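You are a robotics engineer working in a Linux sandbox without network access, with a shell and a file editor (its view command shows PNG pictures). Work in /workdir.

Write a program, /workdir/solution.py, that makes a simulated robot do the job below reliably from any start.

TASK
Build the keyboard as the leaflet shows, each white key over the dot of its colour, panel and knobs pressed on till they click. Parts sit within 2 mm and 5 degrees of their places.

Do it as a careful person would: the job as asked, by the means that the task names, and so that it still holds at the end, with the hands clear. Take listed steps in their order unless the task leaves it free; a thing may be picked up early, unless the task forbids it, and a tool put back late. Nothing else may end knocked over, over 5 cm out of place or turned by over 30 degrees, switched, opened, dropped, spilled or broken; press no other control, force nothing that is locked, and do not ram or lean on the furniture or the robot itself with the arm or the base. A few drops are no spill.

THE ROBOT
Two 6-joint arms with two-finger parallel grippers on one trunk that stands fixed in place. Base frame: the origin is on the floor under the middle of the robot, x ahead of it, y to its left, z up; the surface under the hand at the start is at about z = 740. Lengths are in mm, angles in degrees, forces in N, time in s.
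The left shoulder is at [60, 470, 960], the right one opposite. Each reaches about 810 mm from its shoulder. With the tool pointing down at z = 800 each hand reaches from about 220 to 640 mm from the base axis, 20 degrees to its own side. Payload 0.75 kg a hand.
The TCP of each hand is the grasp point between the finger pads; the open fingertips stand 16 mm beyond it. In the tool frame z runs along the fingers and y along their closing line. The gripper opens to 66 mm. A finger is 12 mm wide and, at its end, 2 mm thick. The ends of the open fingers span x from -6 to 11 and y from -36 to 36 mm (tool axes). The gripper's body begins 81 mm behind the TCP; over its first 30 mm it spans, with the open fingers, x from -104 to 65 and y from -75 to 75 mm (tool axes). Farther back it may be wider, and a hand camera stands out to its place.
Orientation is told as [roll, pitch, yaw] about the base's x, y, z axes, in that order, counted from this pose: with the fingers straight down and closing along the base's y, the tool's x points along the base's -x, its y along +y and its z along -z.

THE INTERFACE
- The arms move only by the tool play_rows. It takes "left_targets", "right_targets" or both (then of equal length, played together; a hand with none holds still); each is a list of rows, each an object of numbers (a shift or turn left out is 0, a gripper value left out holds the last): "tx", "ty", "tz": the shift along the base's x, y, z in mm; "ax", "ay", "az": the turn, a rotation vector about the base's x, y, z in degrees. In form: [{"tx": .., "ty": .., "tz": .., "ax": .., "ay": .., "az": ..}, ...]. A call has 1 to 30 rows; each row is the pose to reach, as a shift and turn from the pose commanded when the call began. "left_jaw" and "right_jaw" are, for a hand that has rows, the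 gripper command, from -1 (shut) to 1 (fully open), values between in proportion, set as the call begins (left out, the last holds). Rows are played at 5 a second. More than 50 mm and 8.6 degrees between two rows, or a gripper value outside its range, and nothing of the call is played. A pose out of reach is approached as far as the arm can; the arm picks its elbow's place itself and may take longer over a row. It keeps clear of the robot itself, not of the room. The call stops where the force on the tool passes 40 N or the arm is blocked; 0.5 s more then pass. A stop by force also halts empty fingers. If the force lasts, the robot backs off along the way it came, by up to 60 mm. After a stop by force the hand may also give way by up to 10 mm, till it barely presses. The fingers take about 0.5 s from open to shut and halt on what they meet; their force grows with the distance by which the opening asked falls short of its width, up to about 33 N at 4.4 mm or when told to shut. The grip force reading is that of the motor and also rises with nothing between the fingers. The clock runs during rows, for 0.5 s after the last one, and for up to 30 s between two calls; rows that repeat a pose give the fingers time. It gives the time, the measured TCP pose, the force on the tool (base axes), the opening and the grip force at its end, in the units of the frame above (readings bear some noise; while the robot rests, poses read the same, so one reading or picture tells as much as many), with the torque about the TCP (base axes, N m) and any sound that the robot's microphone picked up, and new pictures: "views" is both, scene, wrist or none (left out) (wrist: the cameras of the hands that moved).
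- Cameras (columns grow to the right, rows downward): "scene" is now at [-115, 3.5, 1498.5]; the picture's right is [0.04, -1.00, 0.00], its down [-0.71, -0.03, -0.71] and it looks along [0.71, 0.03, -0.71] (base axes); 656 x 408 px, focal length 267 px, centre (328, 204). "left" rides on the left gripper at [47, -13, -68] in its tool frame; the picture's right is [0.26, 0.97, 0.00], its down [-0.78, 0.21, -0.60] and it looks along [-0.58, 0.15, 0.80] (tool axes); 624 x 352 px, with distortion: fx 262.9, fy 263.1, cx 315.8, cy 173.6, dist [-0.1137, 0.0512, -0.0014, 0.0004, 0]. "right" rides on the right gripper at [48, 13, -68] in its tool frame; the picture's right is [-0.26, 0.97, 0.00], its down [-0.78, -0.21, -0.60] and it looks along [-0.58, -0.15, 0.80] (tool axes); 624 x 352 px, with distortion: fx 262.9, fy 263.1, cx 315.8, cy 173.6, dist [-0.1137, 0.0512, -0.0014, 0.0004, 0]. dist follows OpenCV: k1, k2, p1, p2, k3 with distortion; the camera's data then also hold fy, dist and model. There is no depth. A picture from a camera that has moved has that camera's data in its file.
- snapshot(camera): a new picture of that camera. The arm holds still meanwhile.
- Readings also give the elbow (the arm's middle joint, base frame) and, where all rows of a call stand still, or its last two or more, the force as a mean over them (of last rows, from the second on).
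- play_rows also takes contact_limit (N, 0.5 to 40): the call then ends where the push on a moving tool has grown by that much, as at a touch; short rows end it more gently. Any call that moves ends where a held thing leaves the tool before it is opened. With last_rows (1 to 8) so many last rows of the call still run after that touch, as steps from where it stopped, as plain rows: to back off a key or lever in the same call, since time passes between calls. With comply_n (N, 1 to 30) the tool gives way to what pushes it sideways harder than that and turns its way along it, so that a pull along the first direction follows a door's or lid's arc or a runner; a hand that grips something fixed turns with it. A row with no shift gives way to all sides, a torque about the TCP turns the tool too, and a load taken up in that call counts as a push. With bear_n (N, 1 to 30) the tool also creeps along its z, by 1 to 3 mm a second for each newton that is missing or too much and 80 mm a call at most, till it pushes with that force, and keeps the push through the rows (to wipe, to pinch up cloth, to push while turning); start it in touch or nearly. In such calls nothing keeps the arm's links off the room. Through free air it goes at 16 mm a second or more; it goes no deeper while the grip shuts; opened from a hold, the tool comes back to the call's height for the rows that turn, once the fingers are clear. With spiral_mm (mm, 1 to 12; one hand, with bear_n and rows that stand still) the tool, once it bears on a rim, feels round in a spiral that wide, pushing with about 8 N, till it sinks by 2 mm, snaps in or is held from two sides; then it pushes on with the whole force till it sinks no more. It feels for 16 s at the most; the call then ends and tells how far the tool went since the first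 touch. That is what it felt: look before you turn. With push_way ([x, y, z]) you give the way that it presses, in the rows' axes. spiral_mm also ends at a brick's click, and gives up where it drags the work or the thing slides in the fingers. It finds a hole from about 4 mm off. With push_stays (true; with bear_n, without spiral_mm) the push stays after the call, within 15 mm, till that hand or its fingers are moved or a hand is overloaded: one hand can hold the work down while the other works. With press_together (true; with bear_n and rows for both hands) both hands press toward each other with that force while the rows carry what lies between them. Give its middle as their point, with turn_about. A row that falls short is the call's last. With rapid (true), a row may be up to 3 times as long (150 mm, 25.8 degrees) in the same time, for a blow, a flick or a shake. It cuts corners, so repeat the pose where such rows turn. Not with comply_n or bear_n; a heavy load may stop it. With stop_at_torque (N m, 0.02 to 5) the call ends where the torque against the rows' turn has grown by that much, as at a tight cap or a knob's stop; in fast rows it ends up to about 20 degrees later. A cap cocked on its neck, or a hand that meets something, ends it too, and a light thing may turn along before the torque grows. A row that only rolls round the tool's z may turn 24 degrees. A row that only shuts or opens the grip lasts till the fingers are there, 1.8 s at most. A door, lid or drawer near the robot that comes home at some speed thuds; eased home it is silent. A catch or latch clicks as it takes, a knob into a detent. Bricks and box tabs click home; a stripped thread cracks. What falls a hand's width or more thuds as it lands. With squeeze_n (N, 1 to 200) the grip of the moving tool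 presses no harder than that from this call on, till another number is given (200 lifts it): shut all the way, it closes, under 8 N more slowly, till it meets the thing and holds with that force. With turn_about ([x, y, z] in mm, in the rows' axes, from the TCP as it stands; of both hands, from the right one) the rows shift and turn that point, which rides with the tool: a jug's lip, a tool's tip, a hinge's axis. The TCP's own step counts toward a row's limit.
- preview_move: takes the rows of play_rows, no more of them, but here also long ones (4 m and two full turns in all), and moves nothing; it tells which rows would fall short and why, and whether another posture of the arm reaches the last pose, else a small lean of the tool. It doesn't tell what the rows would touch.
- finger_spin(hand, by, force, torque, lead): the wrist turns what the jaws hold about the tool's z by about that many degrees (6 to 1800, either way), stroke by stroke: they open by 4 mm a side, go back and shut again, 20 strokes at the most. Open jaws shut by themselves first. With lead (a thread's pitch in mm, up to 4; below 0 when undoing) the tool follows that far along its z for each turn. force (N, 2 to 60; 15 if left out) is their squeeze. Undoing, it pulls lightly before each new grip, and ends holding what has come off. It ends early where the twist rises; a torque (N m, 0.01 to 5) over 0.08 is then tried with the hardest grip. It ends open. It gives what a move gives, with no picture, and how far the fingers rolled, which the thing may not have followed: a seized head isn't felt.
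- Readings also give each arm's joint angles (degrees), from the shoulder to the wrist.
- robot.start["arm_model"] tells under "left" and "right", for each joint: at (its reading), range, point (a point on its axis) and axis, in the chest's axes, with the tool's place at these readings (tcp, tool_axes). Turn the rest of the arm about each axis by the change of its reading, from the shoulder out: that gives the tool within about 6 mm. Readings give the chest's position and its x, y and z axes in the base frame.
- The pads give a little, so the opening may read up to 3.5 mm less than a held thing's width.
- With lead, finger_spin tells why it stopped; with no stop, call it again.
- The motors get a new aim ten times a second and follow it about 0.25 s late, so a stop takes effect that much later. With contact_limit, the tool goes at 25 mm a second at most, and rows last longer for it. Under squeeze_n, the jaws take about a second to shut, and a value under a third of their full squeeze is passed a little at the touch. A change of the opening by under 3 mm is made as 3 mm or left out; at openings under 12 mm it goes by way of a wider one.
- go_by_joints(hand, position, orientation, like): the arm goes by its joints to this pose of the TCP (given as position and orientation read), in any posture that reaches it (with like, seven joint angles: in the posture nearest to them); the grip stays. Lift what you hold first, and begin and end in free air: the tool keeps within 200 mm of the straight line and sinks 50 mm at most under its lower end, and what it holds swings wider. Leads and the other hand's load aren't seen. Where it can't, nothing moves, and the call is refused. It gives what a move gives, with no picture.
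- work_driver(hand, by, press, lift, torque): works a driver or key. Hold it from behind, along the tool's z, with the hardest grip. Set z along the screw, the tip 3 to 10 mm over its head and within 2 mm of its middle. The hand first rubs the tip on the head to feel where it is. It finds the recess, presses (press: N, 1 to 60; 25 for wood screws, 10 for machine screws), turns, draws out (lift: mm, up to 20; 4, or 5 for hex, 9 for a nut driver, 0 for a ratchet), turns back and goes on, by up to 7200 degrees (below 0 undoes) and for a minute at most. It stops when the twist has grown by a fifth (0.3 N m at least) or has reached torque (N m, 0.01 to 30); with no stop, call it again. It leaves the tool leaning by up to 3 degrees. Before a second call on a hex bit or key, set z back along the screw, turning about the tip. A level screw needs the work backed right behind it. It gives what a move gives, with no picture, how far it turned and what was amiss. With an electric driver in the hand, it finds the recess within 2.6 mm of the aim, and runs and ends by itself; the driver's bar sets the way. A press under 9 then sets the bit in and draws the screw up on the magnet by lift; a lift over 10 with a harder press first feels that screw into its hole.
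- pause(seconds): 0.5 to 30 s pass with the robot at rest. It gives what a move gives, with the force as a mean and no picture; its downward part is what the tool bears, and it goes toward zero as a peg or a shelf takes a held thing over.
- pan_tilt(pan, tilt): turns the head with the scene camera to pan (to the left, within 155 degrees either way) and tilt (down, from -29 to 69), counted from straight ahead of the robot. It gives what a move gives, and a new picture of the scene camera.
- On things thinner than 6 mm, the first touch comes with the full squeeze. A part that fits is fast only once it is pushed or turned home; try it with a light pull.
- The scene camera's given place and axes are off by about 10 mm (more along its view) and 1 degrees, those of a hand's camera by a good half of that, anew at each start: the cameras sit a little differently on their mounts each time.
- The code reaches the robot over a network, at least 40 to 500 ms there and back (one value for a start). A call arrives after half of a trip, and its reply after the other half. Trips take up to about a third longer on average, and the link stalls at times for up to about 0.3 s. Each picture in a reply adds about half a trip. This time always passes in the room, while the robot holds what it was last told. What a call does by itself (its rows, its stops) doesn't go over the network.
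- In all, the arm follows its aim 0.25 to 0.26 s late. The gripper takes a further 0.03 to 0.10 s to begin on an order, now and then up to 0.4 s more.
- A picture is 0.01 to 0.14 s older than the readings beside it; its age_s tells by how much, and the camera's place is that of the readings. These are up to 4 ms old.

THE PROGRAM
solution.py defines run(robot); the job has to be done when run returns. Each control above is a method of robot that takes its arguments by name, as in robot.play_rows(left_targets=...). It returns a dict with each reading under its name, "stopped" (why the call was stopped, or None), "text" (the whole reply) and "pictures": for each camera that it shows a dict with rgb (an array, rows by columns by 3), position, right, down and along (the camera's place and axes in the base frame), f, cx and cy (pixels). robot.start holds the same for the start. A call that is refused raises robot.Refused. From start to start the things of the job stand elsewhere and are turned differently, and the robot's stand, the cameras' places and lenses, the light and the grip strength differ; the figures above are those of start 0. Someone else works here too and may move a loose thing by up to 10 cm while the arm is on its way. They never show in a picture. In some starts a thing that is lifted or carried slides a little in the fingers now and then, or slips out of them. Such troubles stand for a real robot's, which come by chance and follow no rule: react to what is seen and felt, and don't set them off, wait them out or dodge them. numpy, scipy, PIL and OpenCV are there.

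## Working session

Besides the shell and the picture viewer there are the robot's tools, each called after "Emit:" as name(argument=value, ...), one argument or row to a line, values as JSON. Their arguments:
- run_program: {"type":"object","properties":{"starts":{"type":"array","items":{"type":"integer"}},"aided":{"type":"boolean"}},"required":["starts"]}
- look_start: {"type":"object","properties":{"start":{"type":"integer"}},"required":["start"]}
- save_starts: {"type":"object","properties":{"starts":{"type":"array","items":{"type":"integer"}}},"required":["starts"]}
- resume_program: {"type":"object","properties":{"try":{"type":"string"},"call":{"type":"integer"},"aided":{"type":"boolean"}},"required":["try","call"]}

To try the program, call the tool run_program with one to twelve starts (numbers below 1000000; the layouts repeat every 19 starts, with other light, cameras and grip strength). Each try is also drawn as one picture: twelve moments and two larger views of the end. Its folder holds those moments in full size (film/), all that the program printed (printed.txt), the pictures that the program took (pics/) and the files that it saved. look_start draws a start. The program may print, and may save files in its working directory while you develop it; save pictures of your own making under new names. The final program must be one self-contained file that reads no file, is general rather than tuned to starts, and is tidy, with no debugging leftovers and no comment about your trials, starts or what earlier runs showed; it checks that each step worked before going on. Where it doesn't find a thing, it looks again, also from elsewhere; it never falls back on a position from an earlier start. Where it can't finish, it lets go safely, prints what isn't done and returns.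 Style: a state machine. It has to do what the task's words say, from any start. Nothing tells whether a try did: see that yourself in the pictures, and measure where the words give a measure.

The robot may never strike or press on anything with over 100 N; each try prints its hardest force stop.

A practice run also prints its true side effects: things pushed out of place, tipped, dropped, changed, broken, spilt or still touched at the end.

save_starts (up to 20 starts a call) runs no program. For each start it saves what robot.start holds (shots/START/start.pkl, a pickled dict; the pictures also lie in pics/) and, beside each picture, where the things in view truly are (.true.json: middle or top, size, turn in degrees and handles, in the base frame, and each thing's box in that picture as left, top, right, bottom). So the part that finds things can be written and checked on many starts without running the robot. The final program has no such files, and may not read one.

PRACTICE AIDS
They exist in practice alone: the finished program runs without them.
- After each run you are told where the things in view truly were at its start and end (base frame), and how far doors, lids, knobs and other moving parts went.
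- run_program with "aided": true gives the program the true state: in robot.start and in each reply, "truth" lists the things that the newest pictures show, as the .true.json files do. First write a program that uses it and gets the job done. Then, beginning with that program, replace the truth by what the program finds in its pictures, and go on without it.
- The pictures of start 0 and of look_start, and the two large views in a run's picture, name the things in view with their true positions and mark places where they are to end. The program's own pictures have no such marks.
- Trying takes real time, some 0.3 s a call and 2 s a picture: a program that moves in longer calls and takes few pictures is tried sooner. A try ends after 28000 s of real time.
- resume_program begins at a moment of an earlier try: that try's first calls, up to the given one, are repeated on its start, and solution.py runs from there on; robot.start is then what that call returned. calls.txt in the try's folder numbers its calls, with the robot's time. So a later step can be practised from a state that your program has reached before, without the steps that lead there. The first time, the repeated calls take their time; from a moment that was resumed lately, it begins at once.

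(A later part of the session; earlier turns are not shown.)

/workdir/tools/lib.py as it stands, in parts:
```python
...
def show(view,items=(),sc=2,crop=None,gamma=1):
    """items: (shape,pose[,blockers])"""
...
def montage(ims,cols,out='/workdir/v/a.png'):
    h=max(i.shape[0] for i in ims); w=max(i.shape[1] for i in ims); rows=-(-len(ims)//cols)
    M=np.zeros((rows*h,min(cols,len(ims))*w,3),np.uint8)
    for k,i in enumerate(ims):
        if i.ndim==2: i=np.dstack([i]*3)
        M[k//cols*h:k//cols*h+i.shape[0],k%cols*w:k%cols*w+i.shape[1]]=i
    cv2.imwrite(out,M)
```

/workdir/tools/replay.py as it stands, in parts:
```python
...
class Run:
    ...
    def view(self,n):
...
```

Emit:
run_program(
  starts=[0,13,14,17,18],
)

```text
start 0: the program ran to its end; ended at 220 s after 55 calls; force stops 0; side effects: midi strip is still touched; picture: runs/014_start0/film.png
truly, at the start (base frame, mm): red dot piano key middle [355.0, 170.0, 757.0], turned -93.0 degrees; black piano key middle [487.0, 55.0, 762.0], turned -88.0 degrees; orange dot piano key middle [312.0, -494.0, 755.0], turned 165.0 degrees; black piano key middle [487.0, 98.0, 762.0], turned -92.0 degrees; yellow dot piano key middle [583.0, -58.0, 757.0], turned -178.0 degrees; green dot piano key middle [450.0, -325.0, 757.0], turned 174.0 degrees; black piano key middle [356.0, 261.0, 762.0], turned -55.0 degrees; teal dot piano key middle [470.0, 326.0, 748.0], turned -6.0 degrees; black piano key middle [498.0, 225.0, 762.0], turned -110.0 degrees; blue dot piano key middle [438.0, -526.0, 748.0], turned -85.0 degrees; black piano key middle [338.0, 332.0, 753.0], turned 62.0 degrees; purple dot piano key middle [337.0, 104.0, 757.0], turned -85.0 degrees; pink dot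 piano key middle [355.0, -280.0, 757.0], turned -89.0 degrees; contact strip middle [580.0, -360.0, 761.0], turned -90.0 degrees; modulation wheel middle [495.0, -430.0, 771.0], turned -90.0 degrees; control panel middle [577.0, 140.0, 761.0], turned -90.0 degrees
truly, at the end (base frame, mm): red dot piano key middle [355.0, 170.0, 757.0], turned -93.0 degrees; black piano key middle [487.0, 55.0, 762.0], turned -88.0 degrees; orange dot piano key middle [312.0, -494.0, 755.0], turned 165.0 degrees; black piano key middle [487.0, 98.0, 762.0], turned -92.0 degrees; yellow dot piano key middle [583.0, -58.0, 757.0], turned -178.0 degrees; green dot piano key middle [450.0, -325.0, 757.0], turned 174.0 degrees; black piano key middle [356.0, 261.0, 762.0], turned -55.0 degrees; teal dot piano key middle [470.0, 326.0, 748.0], turned -6.0 degrees; black piano key middle [498.0, 225.0, 762.0], turned -110.0 degrees; blue dot piano key middle [438.0, -526.0, 748.0], turned -85.0 degrees; black piano key middle [338.0, 332.0, 753.0], turned 62.0 degrees; purple dot piano key middle [337.0, 104.0, 757.0], turned -85.0 degrees; pink dot piano key middle [355.0, -280.0, 757.0], turned -89.0 degrees; contact strip middle [463.0, -136.0, 775.0], turned -89.0 degrees; modulation wheel middle [495.0, -430.0, 771.0], turned -90.0 degrees; control panel middle [577.0, 140.0, 761.0], turned -90.0 degrees
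CRASH ", line 1678, in peck
    arm.swoop(self.goal(step.hover, PECKS[self.pecks]), step.hover - release, views='wrist')
    ~~~~~~~~~^^^^^^^^^^^^^^^^^^^^^^^^^^^^^^^^^^^^^^^^^^^^^^^^^^^^^^^^^^^^^^^^^^^^^^^^^^^^^^^
  File "solution.py", line 1855, in g
    r=f(self,*a,**k); after(self,r,pre,*a,**k); return r
  File "solution.py", line 581, in swoop
    self.follow([*lead, start, start, start], [q, q] + below * (drop > 0), way, 2, learn * (drop == 0), **options)
                                                       ~~~~~~^~~~~~~~~~~~
TypeError: can't multiply sequence by non-int of type 'numpy.bool'

start 13: the program ran to its end; ended at 134 s after 33 calls; force stops 0; side effects: midi strip is still touched; picture: runs/014_start13/film.png
truly, at the start (base frame, mm): red dot piano key middle [405.0, 120.0, 757.0], turned -93.0 degrees; black piano key middle [340.0, -19.0, 762.0], turned 2.0 degrees; orange dot piano key middle [405.0, -385.0, 757.0], turned -90.0 degrees; black piano key middle [537.0, 48.0, 762.0], turned -92.0 degrees; yellow dot piano key middle [363.0, -164.0, 757.0], turned -22.0 degrees; green dot piano key middle [493.0, -498.0, 757.0], turned 179.0 degrees; black piano key middle [537.0, 91.0, 762.0], turned -91.0 degrees; teal dot piano key middle [396.0, 237.0, 748.0], turned 96.0 degrees; black piano key middle [429.0, 304.0, 753.0], turned 83.0 degrees; blue dot piano key middle [405.0, -440.0, 757.0], turned -90.0 degrees; black piano key middle [506.0, 228.0, 760.0], turned 26.0 degrees; purple dot piano key middle [405.0, 65.0, 757.0], turned -87.0 degrees; pink dot piano key middle [394.0, -552.0, 751.0], turned -89.0 degrees; contact strip middle [630.0, -410.0, 761.0], turned -90.0 degrees; modulation wheel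 middle [544.0, -480.0, 771.0], turned -90.0 degrees; control panel middle [627.0, 90.0, 761.0], turned -90.0 degrees
truly, at the end (base frame, mm): red dot piano key middle [405.0, 120.0, 757.0], turned -93.0 degrees; black piano key middle [340.0, -19.0, 762.0], turned 2.0 degrees; orange dot piano key middle [405.0, -385.0, 757.0], turned -90.0 degrees; black piano key middle [537.0, 48.0, 762.0], turned -92.0 degrees; yellow dot piano key middle [363.0, -164.0, 757.0], turned -22.0 degrees; green dot piano key middle [493.0, -498.0, 757.0], turned 179.0 degrees; black piano key middle [537.0, 91.0, 762.0], turned -91.0 degrees; teal dot piano key middle [396.0, 237.0, 748.0], turned 96.0 degrees; black piano key middle [429.0, 304.0, 753.0], turned 83.0 degrees; blue dot piano key middle [405.0, -440.0, 757.0], turned -90.0 degrees; black piano key middle [506.0, 228.0, 760.0], turned 26.0 degrees; purple dot piano key middle [405.0, 65.0, 757.0], turned -87.0 degrees; pink dot piano key middle [394.0, -552.0, 751.0], turned -89.0 degrees; contact strip middle [514.0, -183.0, 775.0], turned -90.0 degrees; modulation wheel middle [544.0, -480.0, 771.0], turned -90.0 degrees; control panel middle [627.0, 90.0, 761.0], turned -90.0 degrees
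CRASH ", line 1678, in peck
    arm.swoop(self.goal(step.hover, PECKS[self.pecks]), step.hover - release, views='wrist')
    ~~~~~~~~~^^^^^^^^^^^^^^^^^^^^^^^^^^^^^^^^^^^^^^^^^^^^^^^^^^^^^^^^^^^^^^^^^^^^^^^^^^^^^^^
  File "solution.py", line 1855, in g
    r=f(self,*a,**k); after(self,r,pre,*a,**k); return r
  File "solution.py", line 581, in swoop
    self.follow([*lead, start, start, start], [q, q] + below * (drop > 0), way, 2, learn * (drop == 0), **options)
                                                       ~~~~~~^~~~~~~~~~~~
TypeError: can't multiply sequence by non-int of type 'numpy.bool'

start 14: the program ran to its end; ended at 190 s after 54 calls; force stops 0; side effects: midi wheel is still touched; midi wheel does not stay where it was left; picture: runs/014_start14/film.png
truly, at the start (base frame, mm): red dot piano key middle [423.0, 355.0, 757.0], turned -48.0 degrees; black piano key middle [537.0, 155.0, 762.0], turned -88.0 degrees; orange dot piano key middle [405.0, -235.0, 757.0], turned -90.0 degrees; black piano key middle [537.0, 198.0, 762.0], turned -92.0 degrees; yellow dot piano key middle [336.0, 116.0, 757.0], turned 47.0 degrees; green dot piano key middle [405.0, -345.0, 757.0], turned -89.0 degrees; black piano key middle [537.0, 241.0, 762.0], turned -91.0 degrees; teal dot piano key middle [598.0, 372.0, 752.0], turned 87.0 degrees; black piano key middle [537.0, 284.0, 762.0], turned -88.0 degrees; blue dot piano key middle [386.0, -426.0, 748.0], turned -75.0 degrees; black piano key middle [537.0, 327.0, 762.0], turned -92.0 degrees; purple dot piano key middle [405.0, 215.0, 757.0], turned -87.0 degrees; pink dot piano key middle [405.0, -180.0, 757.0], turned -89.0 degrees; contact strip middle [630.0, -260.0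, 761.0], turned -90.0 degrees; modulation wheel middle [545.0, -330.0, 771.0], turned -90.0 degrees; control panel middle [627.0, 240.0, 761.0], turned -90.0 degrees
truly, at the end (base frame, mm): red dot piano key middle [423.0, 355.0, 757.0], turned -48.0 degrees; black piano key middle [537.0, 155.0, 762.0], turned -88.0 degrees; orange dot piano key middle [405.0, -235.0, 757.0], turned -90.0 degrees; black piano key middle [537.0, 198.0, 762.0], turned -92.0 degrees; yellow dot piano key middle [336.0, 116.0, 757.0], turned 47.0 degrees; green dot piano key middle [405.0, -345.0, 757.0], turned -89.0 degrees; black piano key middle [537.0, 241.0, 762.0], turned -91.0 degrees; teal dot piano key middle [598.0, 372.0, 752.0], turned 87.0 degrees; black piano key middle [537.0, 284.0, 762.0], turned -88.0 degrees; blue dot piano key middle [386.0, -426.0, 748.0], turned -75.0 degrees; black piano key middle [537.0, 327.0, 762.0], turned -92.0 degrees; purple dot piano key middle [405.0, 215.0, 757.0], turned -87.0 degrees; pink dot piano key middle [405.0, -180.0, 757.0], turned -89.0 degrees; contact strip middle [630.0, -260.0, 761.0], turned -90.0 degrees; modulation wheel middle [476.0, 87.0, 811.0], turned -90.0 degrees; control panel middle [627.0, 240.0, 761.0], turned -90.0 degrees
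CRASH ", line 1678, in peck
    arm.swoop(self.goal(step.hover, PECKS[self.pecks]), step.hover - release, views='wrist')
    ~~~~~~~~~^^^^^^^^^^^^^^^^^^^^^^^^^^^^^^^^^^^^^^^^^^^^^^^^^^^^^^^^^^^^^^^^^^^^^^^^^^^^^^^
  File "solution.py", line 1855, in g
    r=f(self,*a,**k); after(self,r,pre,*a,**k); return r
  File "solution.py", line 581, in swoop
    self.follow([*lead, start, start, start], [q, q] + below * (drop > 0), way, 2, learn * (drop == 0), **options)
                                                       ~~~~~~^~~~~~~~~~~~
TypeError: can't multiply sequence by non-int of type 'numpy.bool'

start 17: the program ran to its end; ended at 167 s after 44 calls; force stops 0; side effects: midi panel is still touched; midi panel does not stay where it was left; picture: runs/014_start17/film.png
truly, at the start (base frame, mm): red dot piano key middle [447.0, 390.0, 748.0], turned 72.0 degrees; black piano key middle [355.0, 12.0, 762.0], turned -70.0 degrees; orange dot piano key middle [405.0, -285.0, 757.0], turned -90.0 degrees; black piano key middle [537.0, 148.0, 762.0], turned -92.0 degrees; yellow dot piano key middle [405.0, 110.0, 757.0], turned -87.0 degrees; green dot piano key middle [372.0, -445.0, 755.0], turned 121.0 degrees; black piano key middle [537.0, 191.0, 762.0], turned -91.0 degrees; teal dot piano key middle [380.0, 258.0, 757.0], turned 95.0 degrees; black piano key middle [607.0, 329.0, 746.0], turned 99.0 degrees; blue dot piano key middle [503.0, -279.0, 757.0], turned -168.0 degrees; black piano key middle [414.0, 209.0, 762.0], turned 106.0 degrees; purple dot piano key middle [405.0, 165.0, 757.0], turned -87.0 degrees; pink dot piano key middle [678.0, -348.0, 752.0], turned 2.0 degrees; contact strip middle [630.0, -310.0,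 761.0], turned -90.0 degrees; modulation wheel middle [544.0, -380.0, 771.0], turned -90.0 degrees; control panel middle [627.0, 190.0, 761.0], turned -90.0 degrees
truly, at the end (base frame, mm): red dot piano key middle [447.0, 390.0, 748.0], turned 72.0 degrees; black piano key middle [355.0, 12.0, 762.0], turned -70.0 degrees; orange dot piano key middle [405.0, -285.0, 757.0], turned -90.0 degrees; black piano key middle [538.0, 148.0, 762.0], turned -92.0 degrees; yellow dot piano key middle [405.0, 110.0, 757.0], turned -87.0 degrees; green dot piano key middle [372.0, -445.0, 755.0], turned 121.0 degrees; black piano key middle [538.0, 191.0, 762.0], turned -91.0 degrees; teal dot piano key middle [380.0, 258.0, 757.0], turned 95.0 degrees; black piano key middle [607.0, 329.0, 746.0], turned 99.0 degrees; blue dot piano key middle [503.0, -279.0, 757.0], turned -168.0 degrees; black piano key middle [414.0, 209.0, 762.0], turned 106.0 degrees; purple dot piano key middle [405.0, 165.0, 757.0], turned -87.0 degrees; pink dot piano key middle [678.0, -348.0, 752.0], turned 2.0 degrees; contact strip middle [630.0, -310.0, 761.0], turned -90.0 degrees; modulation wheel middle [545.0, -380.0, 771.0], turned -90.0 degrees; control panel middle [559.0, -84.0, 816.0], turned 90.0 degrees
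CRASH ", line 1678, in peck
    arm.swoop(self.goal(step.hover, PECKS[self.pecks]), step.hover - release, views='wrist')
    ~~~~~~~~~^^^^^^^^^^^^^^^^^^^^^^^^^^^^^^^^^^^^^^^^^^^^^^^^^^^^^^^^^^^^^^^^^^^^^^^^^^^^^^^
  File "solution.py", line 1855, in g
    r=f(self,*a,**k); after(self,r,pre,*a,**k); return r
  File "solution.py", line 581, in swoop
    self.follow([*lead, start, start, start], [q, q] + below * (drop > 0), way, 2, learn * (drop == 0), **options)
                                                       ~~~~~~^~~~~~~~~~~~
TypeError: can't multiply sequence by non-int of type 'numpy.bool'

start 18: the program ran to its end; ended at 200 s after 53 calls; force stops 0; side effects: midi key is still touched; midi key does not stay where it was left; picture: runs/014_start18/film.png
truly, at the start (base frame, mm): red dot piano key middle [341.0, 275.0, 757.0], turned 100.0 degrees; black piano key middle [487.0, 155.0, 762.0], turned -88.0 degrees; orange dot piano key middle [412.0, -242.0, 757.0], turned 101.0 degrees; black piano key middle [487.0, 198.0, 762.0], turned -92.0 degrees; yellow dot piano key middle [250.0, 118.0, 751.0], turned 176.0 degrees; green dot piano key middle [355.0, -345.0, 757.0], turned -89.0 degrees; black piano key middle [482.0, 434.0, 753.0], turned -89.0 degrees; teal dot piano key middle [355.0, 325.0, 757.0], turned -93.0 degrees; black piano key middle [535.0, 385.0, 753.0], turned -61.0 degrees; blue dot piano key middle [355.0, -290.0, 757.0], turned -90.0 degrees; black piano key middle [325.0, 387.0, 758.0], turned 48.0 degrees; purple dot piano key middle [355.0, 215.0, 757.0], turned -87.0 degrees; pink dot piano key middle [302.0, -172.0, 757.0], turned -170.0 degrees; contact strip middle [580.0, -260.0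, 761.0], turned -90.0 degrees; modulation wheel middle [494.0, -330.0, 771.0], turned -90.0 degrees; control panel middle [577.0, 240.0, 761.0], turned -90.0 degrees
truly, at the end (base frame, mm): red dot piano key middle [341.0, 275.0, 757.0], turned 100.0 degrees; black piano key middle [488.0, 155.0, 762.0], turned -88.0 degrees; orange dot piano key middle [412.0, -242.0, 757.0], turned 101.0 degrees; black piano key middle [488.0, 198.0, 762.0], turned -92.0 degrees; yellow dot piano key middle [439.0, 3.0, 795.0], turned -90.0 degrees; green dot piano key middle [355.0, -345.0, 757.0], turned -89.0 degrees; teal dot piano key middle [355.0, 325.0, 757.0], turned -93.0 degrees; blue dot piano key middle [355.0, -290.0, 757.0], turned -90.0 degrees; black piano key middle [325.0, 387.0, 758.0], turned 48.0 degrees; purple dot piano key middle [355.0, 215.0, 757.0], turned -87.0 degrees; pink dot piano key middle [302.0, -172.0, 757.0], turned -170.0 degrees; contact strip middle [580.0, -260.0, 761.0], turned -90.0 degrees; modulation wheel middle [495.0, -330.0, 771.0], turned -90.0 degrees; ribbed knob middle [517.0, -202.0, 757.0], turned -49.0 degrees; ribbed knob middle [327.0, -417.0, 748.0], turned 155.0 degrees; ribbed knob middle [637.0, -281.0, 749.0], turned 89.0 degrees
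CRASH ", line 1678, in peck
    arm.swoop(self.goal(step.hover, PECKS[self.pecks]), step.hover - release, views='wrist')
    ~~~~~~~~~^^^^^^^^^^^^^^^^^^^^^^^^^^^^^^^^^^^^^^^^^^^^^^^^^^^^^^^^^^^^^^^^^^^^^^^^^^^^^^^
  File "solution.py", line 1855, in g
    r=f(self,*a,**k); after(self,r,pre,*a,**k); return r
  File "solution.py", line 581, in swoop
    self.follow([*lead, start, start, start], [q, q] + below * (drop > 0), way, 2, learn * (drop == 0), **options)
                                                       ~~~~~~^~~~~~~~~~~~
TypeError: can't multiply sequence by non-int of type 'numpy.bool'
```

```bash
cd /workdir; for s in 0 18; do echo == $s; grep -v '^  File\|^    [a-z_.=()]*(.*)$\|~~~' runs/014_start$s/out.txt | cut -c1-260; done
```

```text
== 0
CALIBRATE call 0 t=0 cpu=1 right contact strip
    grip 5 42.0 -> 42.0 0.0
    grip 6 22.0 -> 22.0 0.0
    cal 7 left 0.76
    cal 8 left 0.87
    cal 9 left 0.80
    cal 10 left 0.80
    cal 11 left 0.85
    cal 13 left 0.85
    grip 16 42.0 -> 42.0 0.0
    grip 17 22.0 -> 22.0 0.0
    cal 18 right 0.81
    cal 19 right 0.89
    cal 20 right 0.83
    cal 21 right 0.84
    cal 22 right 0.81
    cal 24 right 0.85
SURVEY call 24 t=102 cpu=9 right contact strip
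    observe 25 right gone: [] new: [('purple', 0.93), ('knob', 0.9), ('red', 0.91), ('black', 0.76), ('knob', 0.64), ('purple?', 0.61)]
    observe 26 right gone: ['purple'] new: [('green', 0.94), ('pink', 0.9), ('orange', 0.9), ('red?', 0.74), ('black', 0.52)]
    observe 27 right gone: [] new: [('strip', 0.94), ('blue', 0.74), ('knob', 0.75)]
    observe 28 right gone: [] new: [('wheel', 0.62)]
    observe 29 right gone: [] new: []
    observe 30 right gone: [] new: []
    observe 31 right gone: [] new: []
    observe 32 right gone: ['red'] new: [('yellow', 0.88), ('panel', 0.72)]
    observe 33 right gone: [] new: [('black', 0.84), ('teal', 0.88), ('black', 0.74)]
    observe 35 left gone: [] new: []
    observe 36 left gone: [] new: [('black', 0.66)]
    observe 37 left gone: ['black'] new: [('black', 0.78)]
    observe 38 left gone: [] new: []
    observe 39 left gone: [] new: []
NEXT_STEP call 39 t=170 cpu=32 left contact strip
CHOOSE call 39 t=170 cpu=32 left contact strip
    -> right strip [ 189. -227.   -2.   -0.    3.   -0.] cost 0.3 fit 0.2 site [0.0 0.0 3.2] lean 3 open 27
INSPECT call 40 t=178 cpu=32 right contact strip
    observe 41 right gone: [] new: []
    swoop 42 drop 0.0 miss [ 1.89  2.64 -1.61] [ 0.3 -0.1 -0.3] q [ 13.  49.  62.  -1.  71. -81.] F [-4.9, -1.3, 1.2]
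    measure 41 42 True strip [-0.0  1.6  0.4 -0.2 -8.2 -0.1] at [ 189.2 -225.4   -1.4   -0.6   -5.3   -0.1]
    -> right strip [ 189. -225.   -1.   -1.   -5.   -0.] cost 0.3 fit 0.2 site [0.0 0.0 3.2] lean 5 open 27
PICK call 42 t=187 cpu=33 right contact strip
    swoop 43 drop 0.0 miss [ 0.72 -1.59  1.57] [ 0.1 -0.0 -0.2] q [ 14.  44.  75.  -3.  56. -79.] F [-6.1, -0.5, 1.8]
    swoop 44 drop 0.0 miss [-0.88  0.04  1.65] [-0.1  0.1  0.0] q [ 14.  44.  76.  -3.  56. -79.] F [-9.1, -1.9, 1.6]
    swoop 45 drop 15.0 miss [-0.31 -0.74 -0.30] [ 0.1  0.1 -0.0] q [ 14.  46.  76.  -3.  54. -79.] F [-7.9, -2.0, 2.3]
    grip 46 0.0 -> 12.5 33.2
    held 47 share 0.89 change [-1.6 -0.4 -1.7  3.8 -1.7  0.4]
CARRY call 47 t=200 cpu=34 right contact strip
APPROACH call 47 t=200 cpu=34 right contact strip
    swoop 48 drop 0.0 miss [-0.07 -1.63 -1.32] [ 0.0  0.0 -0.1] q [ 42.  43.  72.  -6.  63. -49.] F [1.7, 1.7, 2.8]
    held 48 share 0.99 change [ 1.9  0.9  2.4 -4.5  2.6 -0.9]
    case 48 [ 0.09 -0.06 -0.22 -0.07 -0.17 -0.04]
    swoop 49 drop 0.0 miss [-0.99  0.03 -2.51] [-0.1  0.1  0.0] q [ 40.  45.  70.  -0.  65. -54.] F [-1.3, -1.9, 2.7]
    swoop 50 drop 0.0 miss [1.20 0.52 1.20] [ 0.0 -0.0 -0.1] q [ 40.  45.  69.  -0.  66. -54.] F [0.8, 1.6, 3.1]
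    swoop 51 drop 0.0 miss [-0.48  1.64  0.01] [-0.1 -0.1  0.2] q [ 40.  45.  69.  -0.  65. -54.] F [-0.2, 0.9, 1.7]
    swoop 52 drop 0.0 miss [0.36 0.90 1.11] [ 0.0 -0.1  0.1] q [ 40.  47.  70.  -0.  63. -54.] F [2.1, 1.5, 2.8]
    swoop 53 drop 0.0 miss [ 0.63 -1.02  2.59] [ 0.2 -0.1 -0.0] q [ 40.  46.  70.  -0.  63. -55.] F [2.1, 2.4, 2.0]
    swoop 54 drop 0.0 miss [-1.37 -1.06  0.01] [-0.2  0.0 -0.4] q [ 40.  46.  71.  -0.  63. -55.] F [-2.6, -1.4, 1.8]
    held 55 share 0.98 change [ 2.1 -0.9 -3.4  4.0 -2.5  0.8]
    case 55 [-0.08  0.23  0.37  0.01 -0.02 -0.04]
PECK call 55 t=220 cpu=34 right contact strip
Traceback (most recent call last):
TypeError: can't multiply sequence by non-int of type 'numpy.bool'

END call 55 t=220 cpu=34
== 18
SURVEY call 2 t=8 cpu=1 right yellow key
    observe 3 right gone: [] new: [('pink', 0.86), ('strip', 0.82), ('knob', 0.76), ('yellow?', 0.74)]
    observe 4 right gone: [] new: [('blue', 0.91), ('orange', 0.9)]
    observe 5 right gone: [] new: [('green', 0.93), ('knob', 0.63)]
    observe 6 right gone: [] new: [('wheel', 0.56), ('black', 0.5)]
    observe 7 right gone: [] new: [('knob', 0.56)]
    observe 8 right gone: [] new: []
    observe 9 right gone: [] new: []
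    observe 10 right gone: [] new: [('panel', 0.89), ('black', 0.77), ('black', 0.78)]
    observe 12 left gone: [] new: [('red', 0.95), ('purple', 0.9)]
    observe 13 left gone: [] new: [('teal', 0.9), ('black', 0.7), ('black', 0.54)]
    observe 14 left gone: ['black'] new: [('black', 0.6)]
    observe 15 left gone: ['black'] new: [('black', 0.66)]
    observe 16 left gone: [] new: []
    observe 17 left gone: [] new: []
NEXT_STEP call 17 t=77 cpu=29 left yellow key
CHOOSE call 17 t=77 cpu=29 left yellow key
    -> left yellow [-131.  120.   -6.  -71.  -71.   67.] cost 0.1 fit inf site [26.0 -6.3  7.8] lean 13 open 29
INSPECT call 17 t=77 cpu=30 left yellow key
    observe 18 left gone: ['black', 'yellow'] new: [('blue?', 0.78)]
    swoop 19 drop 0.0 miss [-1.11  1.01  0.00] [0.2 0.1 0.2] q [ 63.  33.  98.  -2.  62. -26.] F [1.4, -0.8, 2.2]
    measure 18 19 True blue [-1.8  2.2  0.3  1.4  0.1  0.4] at [-130.4  182.9   -8.6   68.6  -70.6  -71.1]
    -> left blue [-130.  183.   -9.   69.  -71.  -71.] cost 0.1 fit inf site [26.0 -0.5  7.8] lean 13 open 29
PICK call 19 t=93 cpu=35 left yellow key
    swoop 20 drop 0.0 miss [-1.08  0.31 -1.95] [-0.1  0.4  0.1] q [ 63.  34.  99.  -4.  59. -24.] F [-0.4, 2.0, 1.9]
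    swoop 21 drop 0.0 miss [ 1.73 -0.19  0.58] [-0.1  0.2  0.0] q [ 63.  33.  99.  -4.  59. -24.] F [1.8, 0.9, 1.7]
    swoop 22 drop 15.0 miss [0.37 0.49 0.34] [ 0.2  0.0 -0.1] q [ 63.  35. 100.  -4.  57. -24.] F [-0.6, 1.6, 2.8]
    grip 23 0.0 -> 15.0 27.8
    held 24 share 0.92 change [ 1.8 -0.4 -0.8 -1.5  1.4  0.1]
CARRY call 24 t=106 cpu=35 left yellow key
HAND_OVER call 24 t=106 cpu=35 left yellow key
    held 25 share 0.78 change [-0.2 -0.1  0.9  1.5  0.6 -0.0]
    swoop 28 drop 0.0 miss [1.29 1.91 1.59] [ 0.8  0.4 -0.1] q [ 43.  14. 133. 128.  40.  91.] F [-3.1, -3.6, 1.8]
    swoop 29 drop 0.0 miss [ 2.64 -0.98 -0.20] [ 0.1 -0.1 -0.2] q [ 42.  14. 133. 126.  40.  92.] F [-4.0, -4.4, 2.2]
    swoop 30 drop 15.0 miss [0.50 1.68 0.67] [ 0.0  0.1 -0.1] q [ 45.  17. 131. 130.  39.  90.] F [-3.4, -4.5, 2.5]
    grip 31 0.0 -> 21.8 28.4
    grip 32 27.7 -> 28.1 0.1
    grip 35 0.0 -> 21.8 27.9
    held 35 share 0.58 change [ 0.1 -0.1  0.1  0.1 -0.1 -0.9]
CARRY call 35 t=140 cpu=36 right yellow key
STAGE call 35 t=140 cpu=36 right yellow key
    swoop 36 drop 0.0 miss [0.82 8.08 5.87] [-1.2  1.5  0.3] q [ 55.  44.  77.  11.  49. 142.] F [1.5, 1.5, 2.4]
    swoop 37 drop 12.0 miss [0.17 3.10 2.91] [-0.4  0.9 -0.0] q [ 55.  45.  77.  12.  48. 141.] F [1.3, 2.4, 1.7]
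    grip 38 34.0 -> 33.6 0.0
CHOOSE call 39 t=152 cpu=36 right yellow key
    -> left blue [-46.  26. -11.  -0.   0.  90.] cost 0.1 fit inf site [26.0 -1.7 10.9] lean 12 open 25
INSPECT call 40 t=158 cpu=36 left yellow key
    observe 41 left gone: ['blue'] new: [('yellow', 0.89)]
    swoop 43 drop 0.0 miss [0.22 1.39 0.76] [-0.4  0.3 -0.4] q [ 59.  59.  45.  -8.  95. -28.] F [1.2, -1.7, 2.9]
    measure 41 43 True yellow [-0.1 -0.1  0.8  0.2 -0.3 -0.1] at [-45.5  29.4 -10.6   0.1  -0.2  90.3]
    -> left yellow [-46.  29. -11.   0.  -0.  90.] cost 1.5 fit 1.0 site [52.0 -4.7 12.4] lean 22 open 26
PICK call 43 t=175 cpu=37 left yellow key
    swoop 44 drop 0.0 miss [ 0.08  1.21 -3.73] [0.1 0.4 0.2] q [ 59.  61.  44.  -8.  95. -29.] F [-6.0, 11.0, 1.1]
    swoop 45 drop 0.0 miss [-1.56 -1.73  1.91] [-0.2 -0.1 -0.2] q [ 59.  61.  44.  -8.  95. -28.] F [1.4, -0.5, 1.8]
    swoop 46 drop 15.0 miss [-1.72  1.28 -0.70] [ 0.4  0.5 -0.0] q [ 59.  62.  44.  -8.  94. -28.] F [-5.9, 8.8, 1.8]
    grip 47 0.0 -> 12.3 28.3
    held 48 share 0.92 change [ 1.2  0.4  1.8 -1.1 -0.9  1.0]
CARRY call 48 t=186 cpu=37 left yellow key
APPROACH call 48 t=186 cpu=37 left yellow key
    swoop 49 drop 0.0 miss [ 1.35 -1.42  1.74] [-0.5  0.2 -0.3] q [  54.   56.   48.  -16.   66. -119.] F [0.7, -1.8, 1.2]
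    held 49 share 0.91 change [-0.1 -0.0 -0.1 -0.1  0.0 -0.1]
    case 49 [-0.06  0.29 -0.01 -0.10 -0.09 -0.06]
    swoop 50 drop 0.0 miss [ 0.29  0.60 -2.29] [ 0.5 -0.3  0.0] q [  54.   57.   47.  -16.   66. -119.] F [-4.2, 6.4, 1.6]
    swoop 51 drop 0.0 miss [ 0.97 -2.65  2.73] [-0.6  0.2  0.1] q [  54.   56.   48.  -16.   65. -119.] F [0.2, -0.7, 1.2]
    swoop 52 drop 0.0 miss [ 0.42  0.53 -0.74] [-0.2  0.4 -0.3] q [  54.   56.   49.  -17.   65. -118.] F [1.8, -0.8, 1.2]
    held 53 share 0.91 change [-0.1 -0.0 -0.1 -0.1 -0.0 -0.1]
    case 53 [-0.04 -0.10 -0.21  0.18 -0.05  0.04]
PECK call 53 t=200 cpu=38 left yellow key
Traceback (most recent call last):
TypeError: can't multiply sequence by non-int of type 'numpy.bool'

END call 53 t=200 cpu=38
```

```bash
cd /workdir; sed -i 's/\[q, q\] + below \* (drop > 0)/[q, q] + (below if drop else [])/' src/40_arm.py; for s in 13 14 17; do echo == $s; sed -n '/^NEXT_STEP/,/^PECK/p' runs/014_start$s/out.txt | cut -c1-200; done
cd tools; cat > t.py <<'EOF'
from replay import *
R=Run('014_start0'); ims=[]
for n in (42,47,48,55):
    ims.append(show(R.view(n),sc=1.3))
montage(ims,2)
EOF
python3 t.py
```

```text
== 13
NEXT_STEP call 17 t=86 cpu=34 left contact strip
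CHOOSE call 17 t=86 cpu=34 left contact strip
    -> right strip [ 192. -227.   -0.    0.  -11.   -0.] cost 0.3 fit 0.2 site [0.0 0.0 3.2] lean 10 open 27
INSPECT call 18 t=93 cpu=34 right contact strip
    observe 19 right gone: [] new: []
    swoop 20 drop 0.0 miss [1.52 1.02 2.02] [ 0.4 -0.1 -0.3] q [  7.  55.  49.  -2.  74. -80.] F [2.9, 1.0, 3.4]
    measure 19 20 True strip [-0.4  1.9 -0.1 -1.0 -4.2 -0.1] at [ 190.9 -225.1   -0.6   -0.9   -7.4   -0.1]
    -> right strip [ 191. -225.   -1.   -1.   -7.   -0.] cost 0.3 fit 0.2 site [0.0 0.0 3.2] lean 7 open 27
PICK call 20 t=103 cpu=37 right contact strip
    swoop 21 drop 0.0 miss [-0.46  1.41 -1.02] [-0.0  0.2  0.0] q [  8.  52.  59.  -4.  64. -78.] F [-10.5, -0.4, 0.9]
    swoop 22 drop 0.0 miss [ 2.83 -0.13 -0.68] [ 0.1  0.1 -0.2] q [  8.  53.  58.  -3.  64. -79.] F [-11.9, -0.5, 0.8]
    swoop 23 drop 15.0 miss [ 0.09 -1.08  0.78] [-0.0 -0.1  0.3] q [  7.  54.  59.  -3.  62. -78.] F [-10.2, -2.0, 1.0]
    grip 24 0.0 -> 12.5 33.4
    held 25 share 0.66 change [ 5.7  0.1 -0.5  1.7  1.1 -0.4]
CARRY call 25 t=115 cpu=37 right contact strip
APPROACH call 25 t=115 cpu=37 right contact strip
    swoop 26 drop 0.0 miss [-0.18 -0.43  1.41] [-0.2  0.0  0.1] q [ 32.  46.  66.  -1.  68. -55.] F [2.5, 1.3, 2.4]
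    held 26 share 0.91 change [-4.5 -0.0  0.2 -0.8 -1.4  0.3]
    case 26 [-0.11 -0.05 -0.20  0.02 -0.11  0.07]
    swoop 27 drop 0.0 miss [-0.61 -0.21  1.44] [-0.1 -0.3 -0.0] q [ 33.  47.  64.  -2.  70. -54.] F [2.5, 0.3, 2.8]
    swoop 28 drop 0.0 miss [-1.18 -0.08  1.36] [ 0.0  0.2 -0.0] q [ 33.  47.  64.  -2.  70. -54.] F [1.0, -0.1, 1.4]
    swoop 29 drop 0.0 miss [ 0.75 -0.61  0.27] [-0.1  0.1 -0.1] q [ 33.  48.  63.  -2.  70. -54.] F [-0.4, -0.2, 1.3]
    swoop 30 drop 0.0 miss [ 0.46 -0.66 -1.77] [-0.1  0.0  0.1] q [ 33.  50.  64.  -2.  67. -54.] F [3.1, 1.6, 1.1]
    swoop 31 drop 0.0 miss [ 1.35 -0.27  2.60] [ 0.4 -0.2  0.2] q [ 33.  49.  64.  -2.  67. -54.] F [2.1, 1.5, 2.8]
    swoop 32 drop 0.0 miss [-0.62  2.18 -1.08] [ 0.1  0.1 -0.1] q [ 33.  50.  64.  -2.  67. -54.] F [2.1, 0.2, 2.2]
    held 33 share 0.91 change [ 1.4 -0.1 -0.3  0.3  0.3 -0.2]
    case 33 [-0.34 -0.29  0.01 -0.05 -0.03 -0.04]
PECK call 33 t=133 cpu=37 right contact strip
== 14
NEXT_STEP call 17 t=75 cpu=27 left wheel
CHOOSE call 17 t=75 cpu=27 left wheel
    -> right wheel [ 106. -297.   13.    0.   -0.   -0.] cost 0.0 fit 0.3 site [ 0.0  0.0 15.1] lean 12 open 26
INSPECT call 18 t=83 cpu=27 right wheel
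    observe 19 right gone: [] new: [('red?', 0.64)]
    swoop 20 drop 0.0 miss [ 0.11  0.27 -0.96] [-0.0  0.5  0.2] q [14. 50. 57.  5. 86. 13.] F [2.4, 0.6, 2.7]
    measure 19 20 True wheel [-0.5  0.7  0.5  1.8 -0.0 -0.2] at [ 105.1 -295.9   13.1    2.2   -0.3    0.4]
    -> right wheel [ 105. -296.   13.    2.   -0.    0.] cost 0.0 fit 0.3 site [ 0.0  0.0 15.1] lean 12 open 26
PICK call 20 t=92 cpu=29 right wheel
    swoop 21 drop 0.0 miss [1.24 1.00 0.95] [ 0.1  0.4 -0.1] q [13. 51. 58.  7. 84. 12.] F [-1.0, -0.4, 1.9]
    swoop 22 drop 0.0 miss [ 1.55  0.30 -1.32] [-0.1  0.0 -0.3] q [13. 50. 58.  7. 83. 12.] F [-1.2, -0.6, 2.5]
    swoop 23 drop 15.0 miss [-1.33 -0.37  0.71] [ 0.1 -0.2  0.1] q [13. 51. 60.  7. 81. 12.] F [2.6, -0.1, 2.2]
    grip 24 0.0 -> 12.9 33.3
    held 25 share 0.78 change [ 0.5  0.2  0.8  0.1 -0.3 -0.2]
CARRY call 25 t=104 cpu=29 right wheel
STAGE call 25 t=104 cpu=29 right wheel
    swoop 26 drop 0.0 miss [-0.48 -2.70 -2.09] [0.0 0.1 0.3] q [49. 54. 53. 11. 83. 48.] F [0.2, -0.2, 1.9]
    swoop 27 drop 12.0 miss [-0.86 -0.33  1.16] [-0.2  0.3 -0.2] q [49. 55. 52. 11. 82. 47.] F [-2.0, -1.0, 1.7]
    grip 28 25.4 -> 25.9 0.1
CHOOSE call 29 t=116 cpu=29 right wheel
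    -> left wheel [-68.  -2.   9.  -0.  -0.  -0.] cost 0.1 fit 0.0 site [ 0.0  0.0 15.1] lean 22 open 26
INSPECT call 30 t=120 cpu=29 left wheel
    observe 31 left gone: [] new: []
    swoop 32 drop 0.0 miss [ 1.28 -0.77  2.68] [-0.0  0.3  0.1] q [  63.   50.   58.  -17.   65. -105.] F [0.9, -1.1, 2.9]
    measure 31 32 True wheel [-1.1  0.6  1.9 -0.7 -0.0  0.0] at [-69.1  -1.4  11.3  -0.7  -0.4   0.0]
    -> left wheel [-69.  -1.  11.  -1.  -0.   0.] cost 0.1 fit 0.0 site [ 0.0  0.0 15.1] lean 22 open 26
PICK call 32 t=132 cpu=32 left wheel
    swoop 33 drop 0.0 miss [-1.24 -1.71  0.30] [-0.0 -0.0 -0.1] q [  63.   51.   60.  -17.   63. -104.] F [1.2, -0.9, 3.8]
    swoop 34 drop 0.0 miss [ 1.31 -0.11 -2.64] [ 0.2 -0.2 -0.1] q [  63.   51.   60.  -17.   63. -104.] F [-2.9, 4.0, 1.6]
    swoop 35 drop 15.0 miss [0.06 0.01 1.63] [-0.4  0.1 -0.1] q [  63.   51.   61.  -17.   61. -103.] F [1.6, -2.8, 1.9]
    grip 36 0.0 -> 12.9 32.8
    held 37 share 0.80 change [-1.2  0.3  1.1  0.5 -3.8  0.2]
CARRY call 37 t=144 cpu=33 left wheel
APPROACH call 37 t=144 cpu=33 left wheel
    swoop 38 drop 0.0 miss [ 1.70  0.61 -3.87] [-0.2  0.4  0.0] q [  45.   40.   74.  -10.   55. -124.] F [1.6, -0.3, 1.3]
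    held 38 share 0.29 change [-0.0  0.0  0.0  0.0  0.0 -0.0]
    case 38 [ 0.19  0.12 -0.06 -0.01  0.08 -0.01]
CARRY call 38 t=148 cpu=33 left wheel
STAGE call 38 t=148 cpu=33 left wheel
    swoop 39 drop 0.0 miss [-1.21  4.02  2.05] [ 0.1  0.1 -0.1] q [  42.   34.   91.  -15.   48. -107.] F [1.8, -1.3, 3.2]
    swoop 40 drop 12.0 miss [-0.77 -0.84  2.92] [-0.2  0.0 -0.1] q [  42.   36.   90.  -16.   47. -106.] F [-0.1, -0.3, 5.6]
    grip 41 25.4 -> 25.9 0.1
CHOOSE call 42 t=159 cpu=33 left wheel
    -> left wheel [ 20. 194.   9.   0.  -0.  15.] cost 0.1 fit 0.0 site [ 0.0  0.0 15.1] lean 22 open 26
INSPECT call 42 t=159 cpu=33 left wheel
    observe 43 left gone: [] new: []
    swoop 44 drop 0.0 miss [-3.32 -1.98  0.80] [-0.2 -0.0 -0.3] q [  44.   32.   92.  -21.   49. -101.] F [0.5, -0.6, 2.2]
    measure 43 44 True wheel [-3.0 -1.8  2.5  0.8 -0.0 -0.2] at [ 17.6 191.5  11.8   0.8  -0.2  14.8]
    -> left wheel [ 18. 192.  12.   1.  -0.  15.] cost 0.1 fit 0.0 site [ 0.0  0.0 15.1] lean 22 open 26
PICK call 44 t=168 cpu=35 left wheel
    swoop 45 drop 0.0 miss [-0.89 -1.24  0.31] [ 0.1 -0.0  0.2] q [  44.   34.   91.  -21.   49. -101.] F [1.0, -2.7, 2.7]
    swoop 46 drop 0.0 miss [ 1.47  0.24 -2.14] [-0.1 -0.2 -0.1] q [  44.   35.   91.  -21.   48. -101.] F [1.2, -1.7, 1.7]
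    swoop 47 drop 15.0 miss [0.99 2.36 0.40] [ 0.3 -0.2  0.0] q [  44.   36.   91.  -22.   47. -100.] F [-0.2, -0.6, 2.4]
    grip 48 0.0 -> 12.9 33.2
    held 49 share 0.82 change [ 0.3 -0.1 -0.1 -1.4  0.1 -1.3]
CARRY call 49 t=179 cpu=36 left wheel
APPROACH call 49 t=179 cpu=36 left wheel
    swoop 50 drop 0.0 miss [1.67 3.97 2.23] [-0.1 -0.0  0.2] q [  46.   39.   75.  -16.   56. -119.] F [0.7, -0.9, 3.3]
    held 50 share 0.61 change [ 0.8  0.1 -0.1 -0.2  3.6  0.2]
    case 50 [ 0.52  0.08  0.30 -0.02  0.03 -0.01]
    swoop 51 drop 0.0 miss [0.54 0.18 1.03] [ 0.3 -0.1 -0.2] q [  48.   39.   77.  -21.   53. -113.] F [0.3, -0.8, 2.2]
    swoop 52 drop 0.0 miss [-0.53 -0.65 -2.22] [ 0.3 -0.2  0.1] q [  48.   39.   77.  -21.   53. -114.] F [-2.3, 2.6, 2.2]
    swoop 53 drop 0.0 miss [ 0.67 -1.04  1.45] [-0.3  0.2 -0.2] q [  48.   39.   78.  -21.   52. -113.] F [1.8, -1.8, 2.5]
    held 54 share 0.48 change [ 0.5  0.3 -1.3 -0.8  1.1 -0.4]
    case 54 [-0.06 -0.04 -0.02  0.03 -0.16 -0.05]
PECK call 54 t=190 cpu=36 left wheel
== 17
NEXT_STEP call 17 t=79 cpu=27 left panel
CHOOSE call 17 t=79 cpu=27 left panel
    -> left panel [174. 274.  -4.   1.   2. 180.] cost 1.3 fit 0.5 site [-9.7  0.0  4.2] lean 39 open 66
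INSPECT call 17 t=79 cpu=27 left panel
    observe 19 left gone: [] new: []
    swoop 20 drop 0.0 miss [1.32 1.88 1.98] [-0.1 -0.0  0.8] q [14. 64. 41. 39. 70. 91.] F [-12.5, 4.1, 2.2]
    measure 19 20 True panel [-0.7  0.8  2.1 -1.2  0.7  0.2] at [175.0 273.4  -1.8  -0.4  -0.2 180.0]
    -> left panel [175. 273.  -2.  -0.  -0. 180.] cost 1.2 fit 0.5 site [-9.7  0.0  4.2] lean 38 open 66
PICK call 20 t=97 cpu=29 left panel
    swoop 21 drop 0.0 miss [ 1.44 -2.13  0.07] [0.2 0.1 0.1] q [15. 65. 41. 39. 67. 91.] F [-14.3, 3.9, 1.6]
    swoop 22 drop 0.0 miss [ 0.93  0.07 -1.23] [-0.1 -0.2  0.3] q [15. 65. 41. 38. 68. 91.] F [-13.0, 2.8, 2.6]
    swoop 23 drop 15.0 miss [0.54 0.80 1.91] [-0.1 -0.1 -0.1] q [15. 66. 42. 39. 67. 91.] F [-6.4, 2.4, 3.0]
    grip 24 0.0 -> 54.5 28.2
    held 25 share 0.73 change [-3.1  0.1  0.1  0.1 -0.3 -0.2]
CARRY call 25 t=108 cpu=29 left panel
STAGE call 25 t=108 cpu=29 left panel
    swoop 26 drop 0.0 miss [-2.50  3.24  1.01] [-0.3 -0.1 -0.1] q [ 56.  56.  63.  36.  36. 121.] F [-5.1, 8.3, 1.6]
    swoop 27 drop 12.0 miss [-0.14  0.10  0.41] [0.1 0.2 0.1] q [ 56.  58.  61.  37.  34. 120.] F [-6.0, 8.0, 3.4]
    grip 28 66.0 -> 65.5 0.1
CHOOSE call 29 t=121 cpu=29 left panel
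    -> right panel [-78. -30. -11.  -0.  -0. 180.] cost 0.4 fit 0.2 site [-9.7  0.0  4.2] lean 28 open 66
INSPECT call 31 t=129 cpu=29 right panel
    observe 32 right gone: [] new: []
    swoop 33 drop 0.0 miss [-0.49  2.59  2.41] [ 0.1  0.1 -0.1] q [ 57.  55.  57. -18.  91. -27.] F [1.4, 1.1, 1.9]
    measure 32 33 True panel [ 0.1 -0.4  0.3 -0.3  0.2  0.2] at [ -78.1  -31.8  -10.5   -0.0    0.1 -180.0]
    -> right panel [ -78.  -32.  -11.   -0.    0. -180.] cost 0.4 fit 0.2 site [-9.7  0.0  4.2] lean 28 open 66
PICK call 33 t=138 cpu=31 right panel
    swoop 34 drop 0.0 miss [0.32 0.99 2.04] [ 0.2 -0.3 -0.0] q [ 57.  55.  59. -18.  88. -27.] F [-1.1, -2.7, 1.0]
    swoop 35 drop 0.0 miss [ 1.28 -1.76 -2.51] [-0.3  0.0 -0.4] q [ 57.  56.  59. -18.  88. -28.] F [-1.4, -3.4, 2.2]
    swoop 36 drop 15.0 miss [-0.15 -0.66 -0.12] [-0.1  0.5  0.1] q [ 57.  58.  58. -18.  88. -26.] F [-7.6, -11.3, 6.5]
    grip 37 0.0 -> 54.5 27.5
    held 38 share 0.81 change [ 1.7  0.1 -0.1  0.1  0.1  0.1]
CARRY call 38 t=150 cpu=31 right panel
APPROACH call 38 t=150 cpu=31 right panel
    swoop 40 drop 0.0 miss [-1.82 -1.68 -2.66] [ 0.4  0.3 -0.2] q [ 30.  56.  49.  25.  63. 113.] F [1.4, 0.9, 1.4]
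    held 40 share 0.87 change [-0.0 -0.3  0.3  0.3 -0.1 -0.1]
    case 40 [ 0.10 -0.51  0.08 -0.04 -0.08  0.07]
    swoop 41 drop 0.0 miss [-0.04 -0.61 -3.32] [ 0.3 -0.4  0.1] q [ 31.  56.  48.  24.  63. 114.] F [1.3, 0.1, 1.9]
    swoop 42 drop 0.0 miss [ 0.91 -0.84 -3.39] [ 0.2 -0.1 -0.1] q [ 31.  56.  48.  24.  63. 114.] F [0.9, -0.1, 1.2]
    swoop 43 drop 0.0 miss [-0.13  0.87  1.02] [ 0.3  0.0 -0.2] q [ 31.  56.  48.  24.  63. 114.] F [-2.6, -1.0, 0.5]
    held 44 share 0.85 change [-1.6 -0.0 -0.0 -0.0 -0.0 -0.0]
    case 44 [ 0.46  0.06 -0.20  0.03 -0.17 -0.05]
PECK call 44 t=166 cpu=31 right panelTraceback (most recent call last):
  File "/workdir/tools/t.py", line 2, in <module>
    R=Run('014_start0'); ims=[]
  File "/workdir/tools/replay.py", line 19, in __init__
    self.d=d if d[0]=='/' else '/workdir/runs/'+d; self.__dict__.update(pickle.load(open(self.d+'/log.pkl','rb')))
                                                                                    ~~~~^^^^^^^^^^^^^^^^^^^^^^^^
FileNotFoundError: [Errno 2] No such file or directory: '/workdir/runs/014_start0/log.pkl'
```

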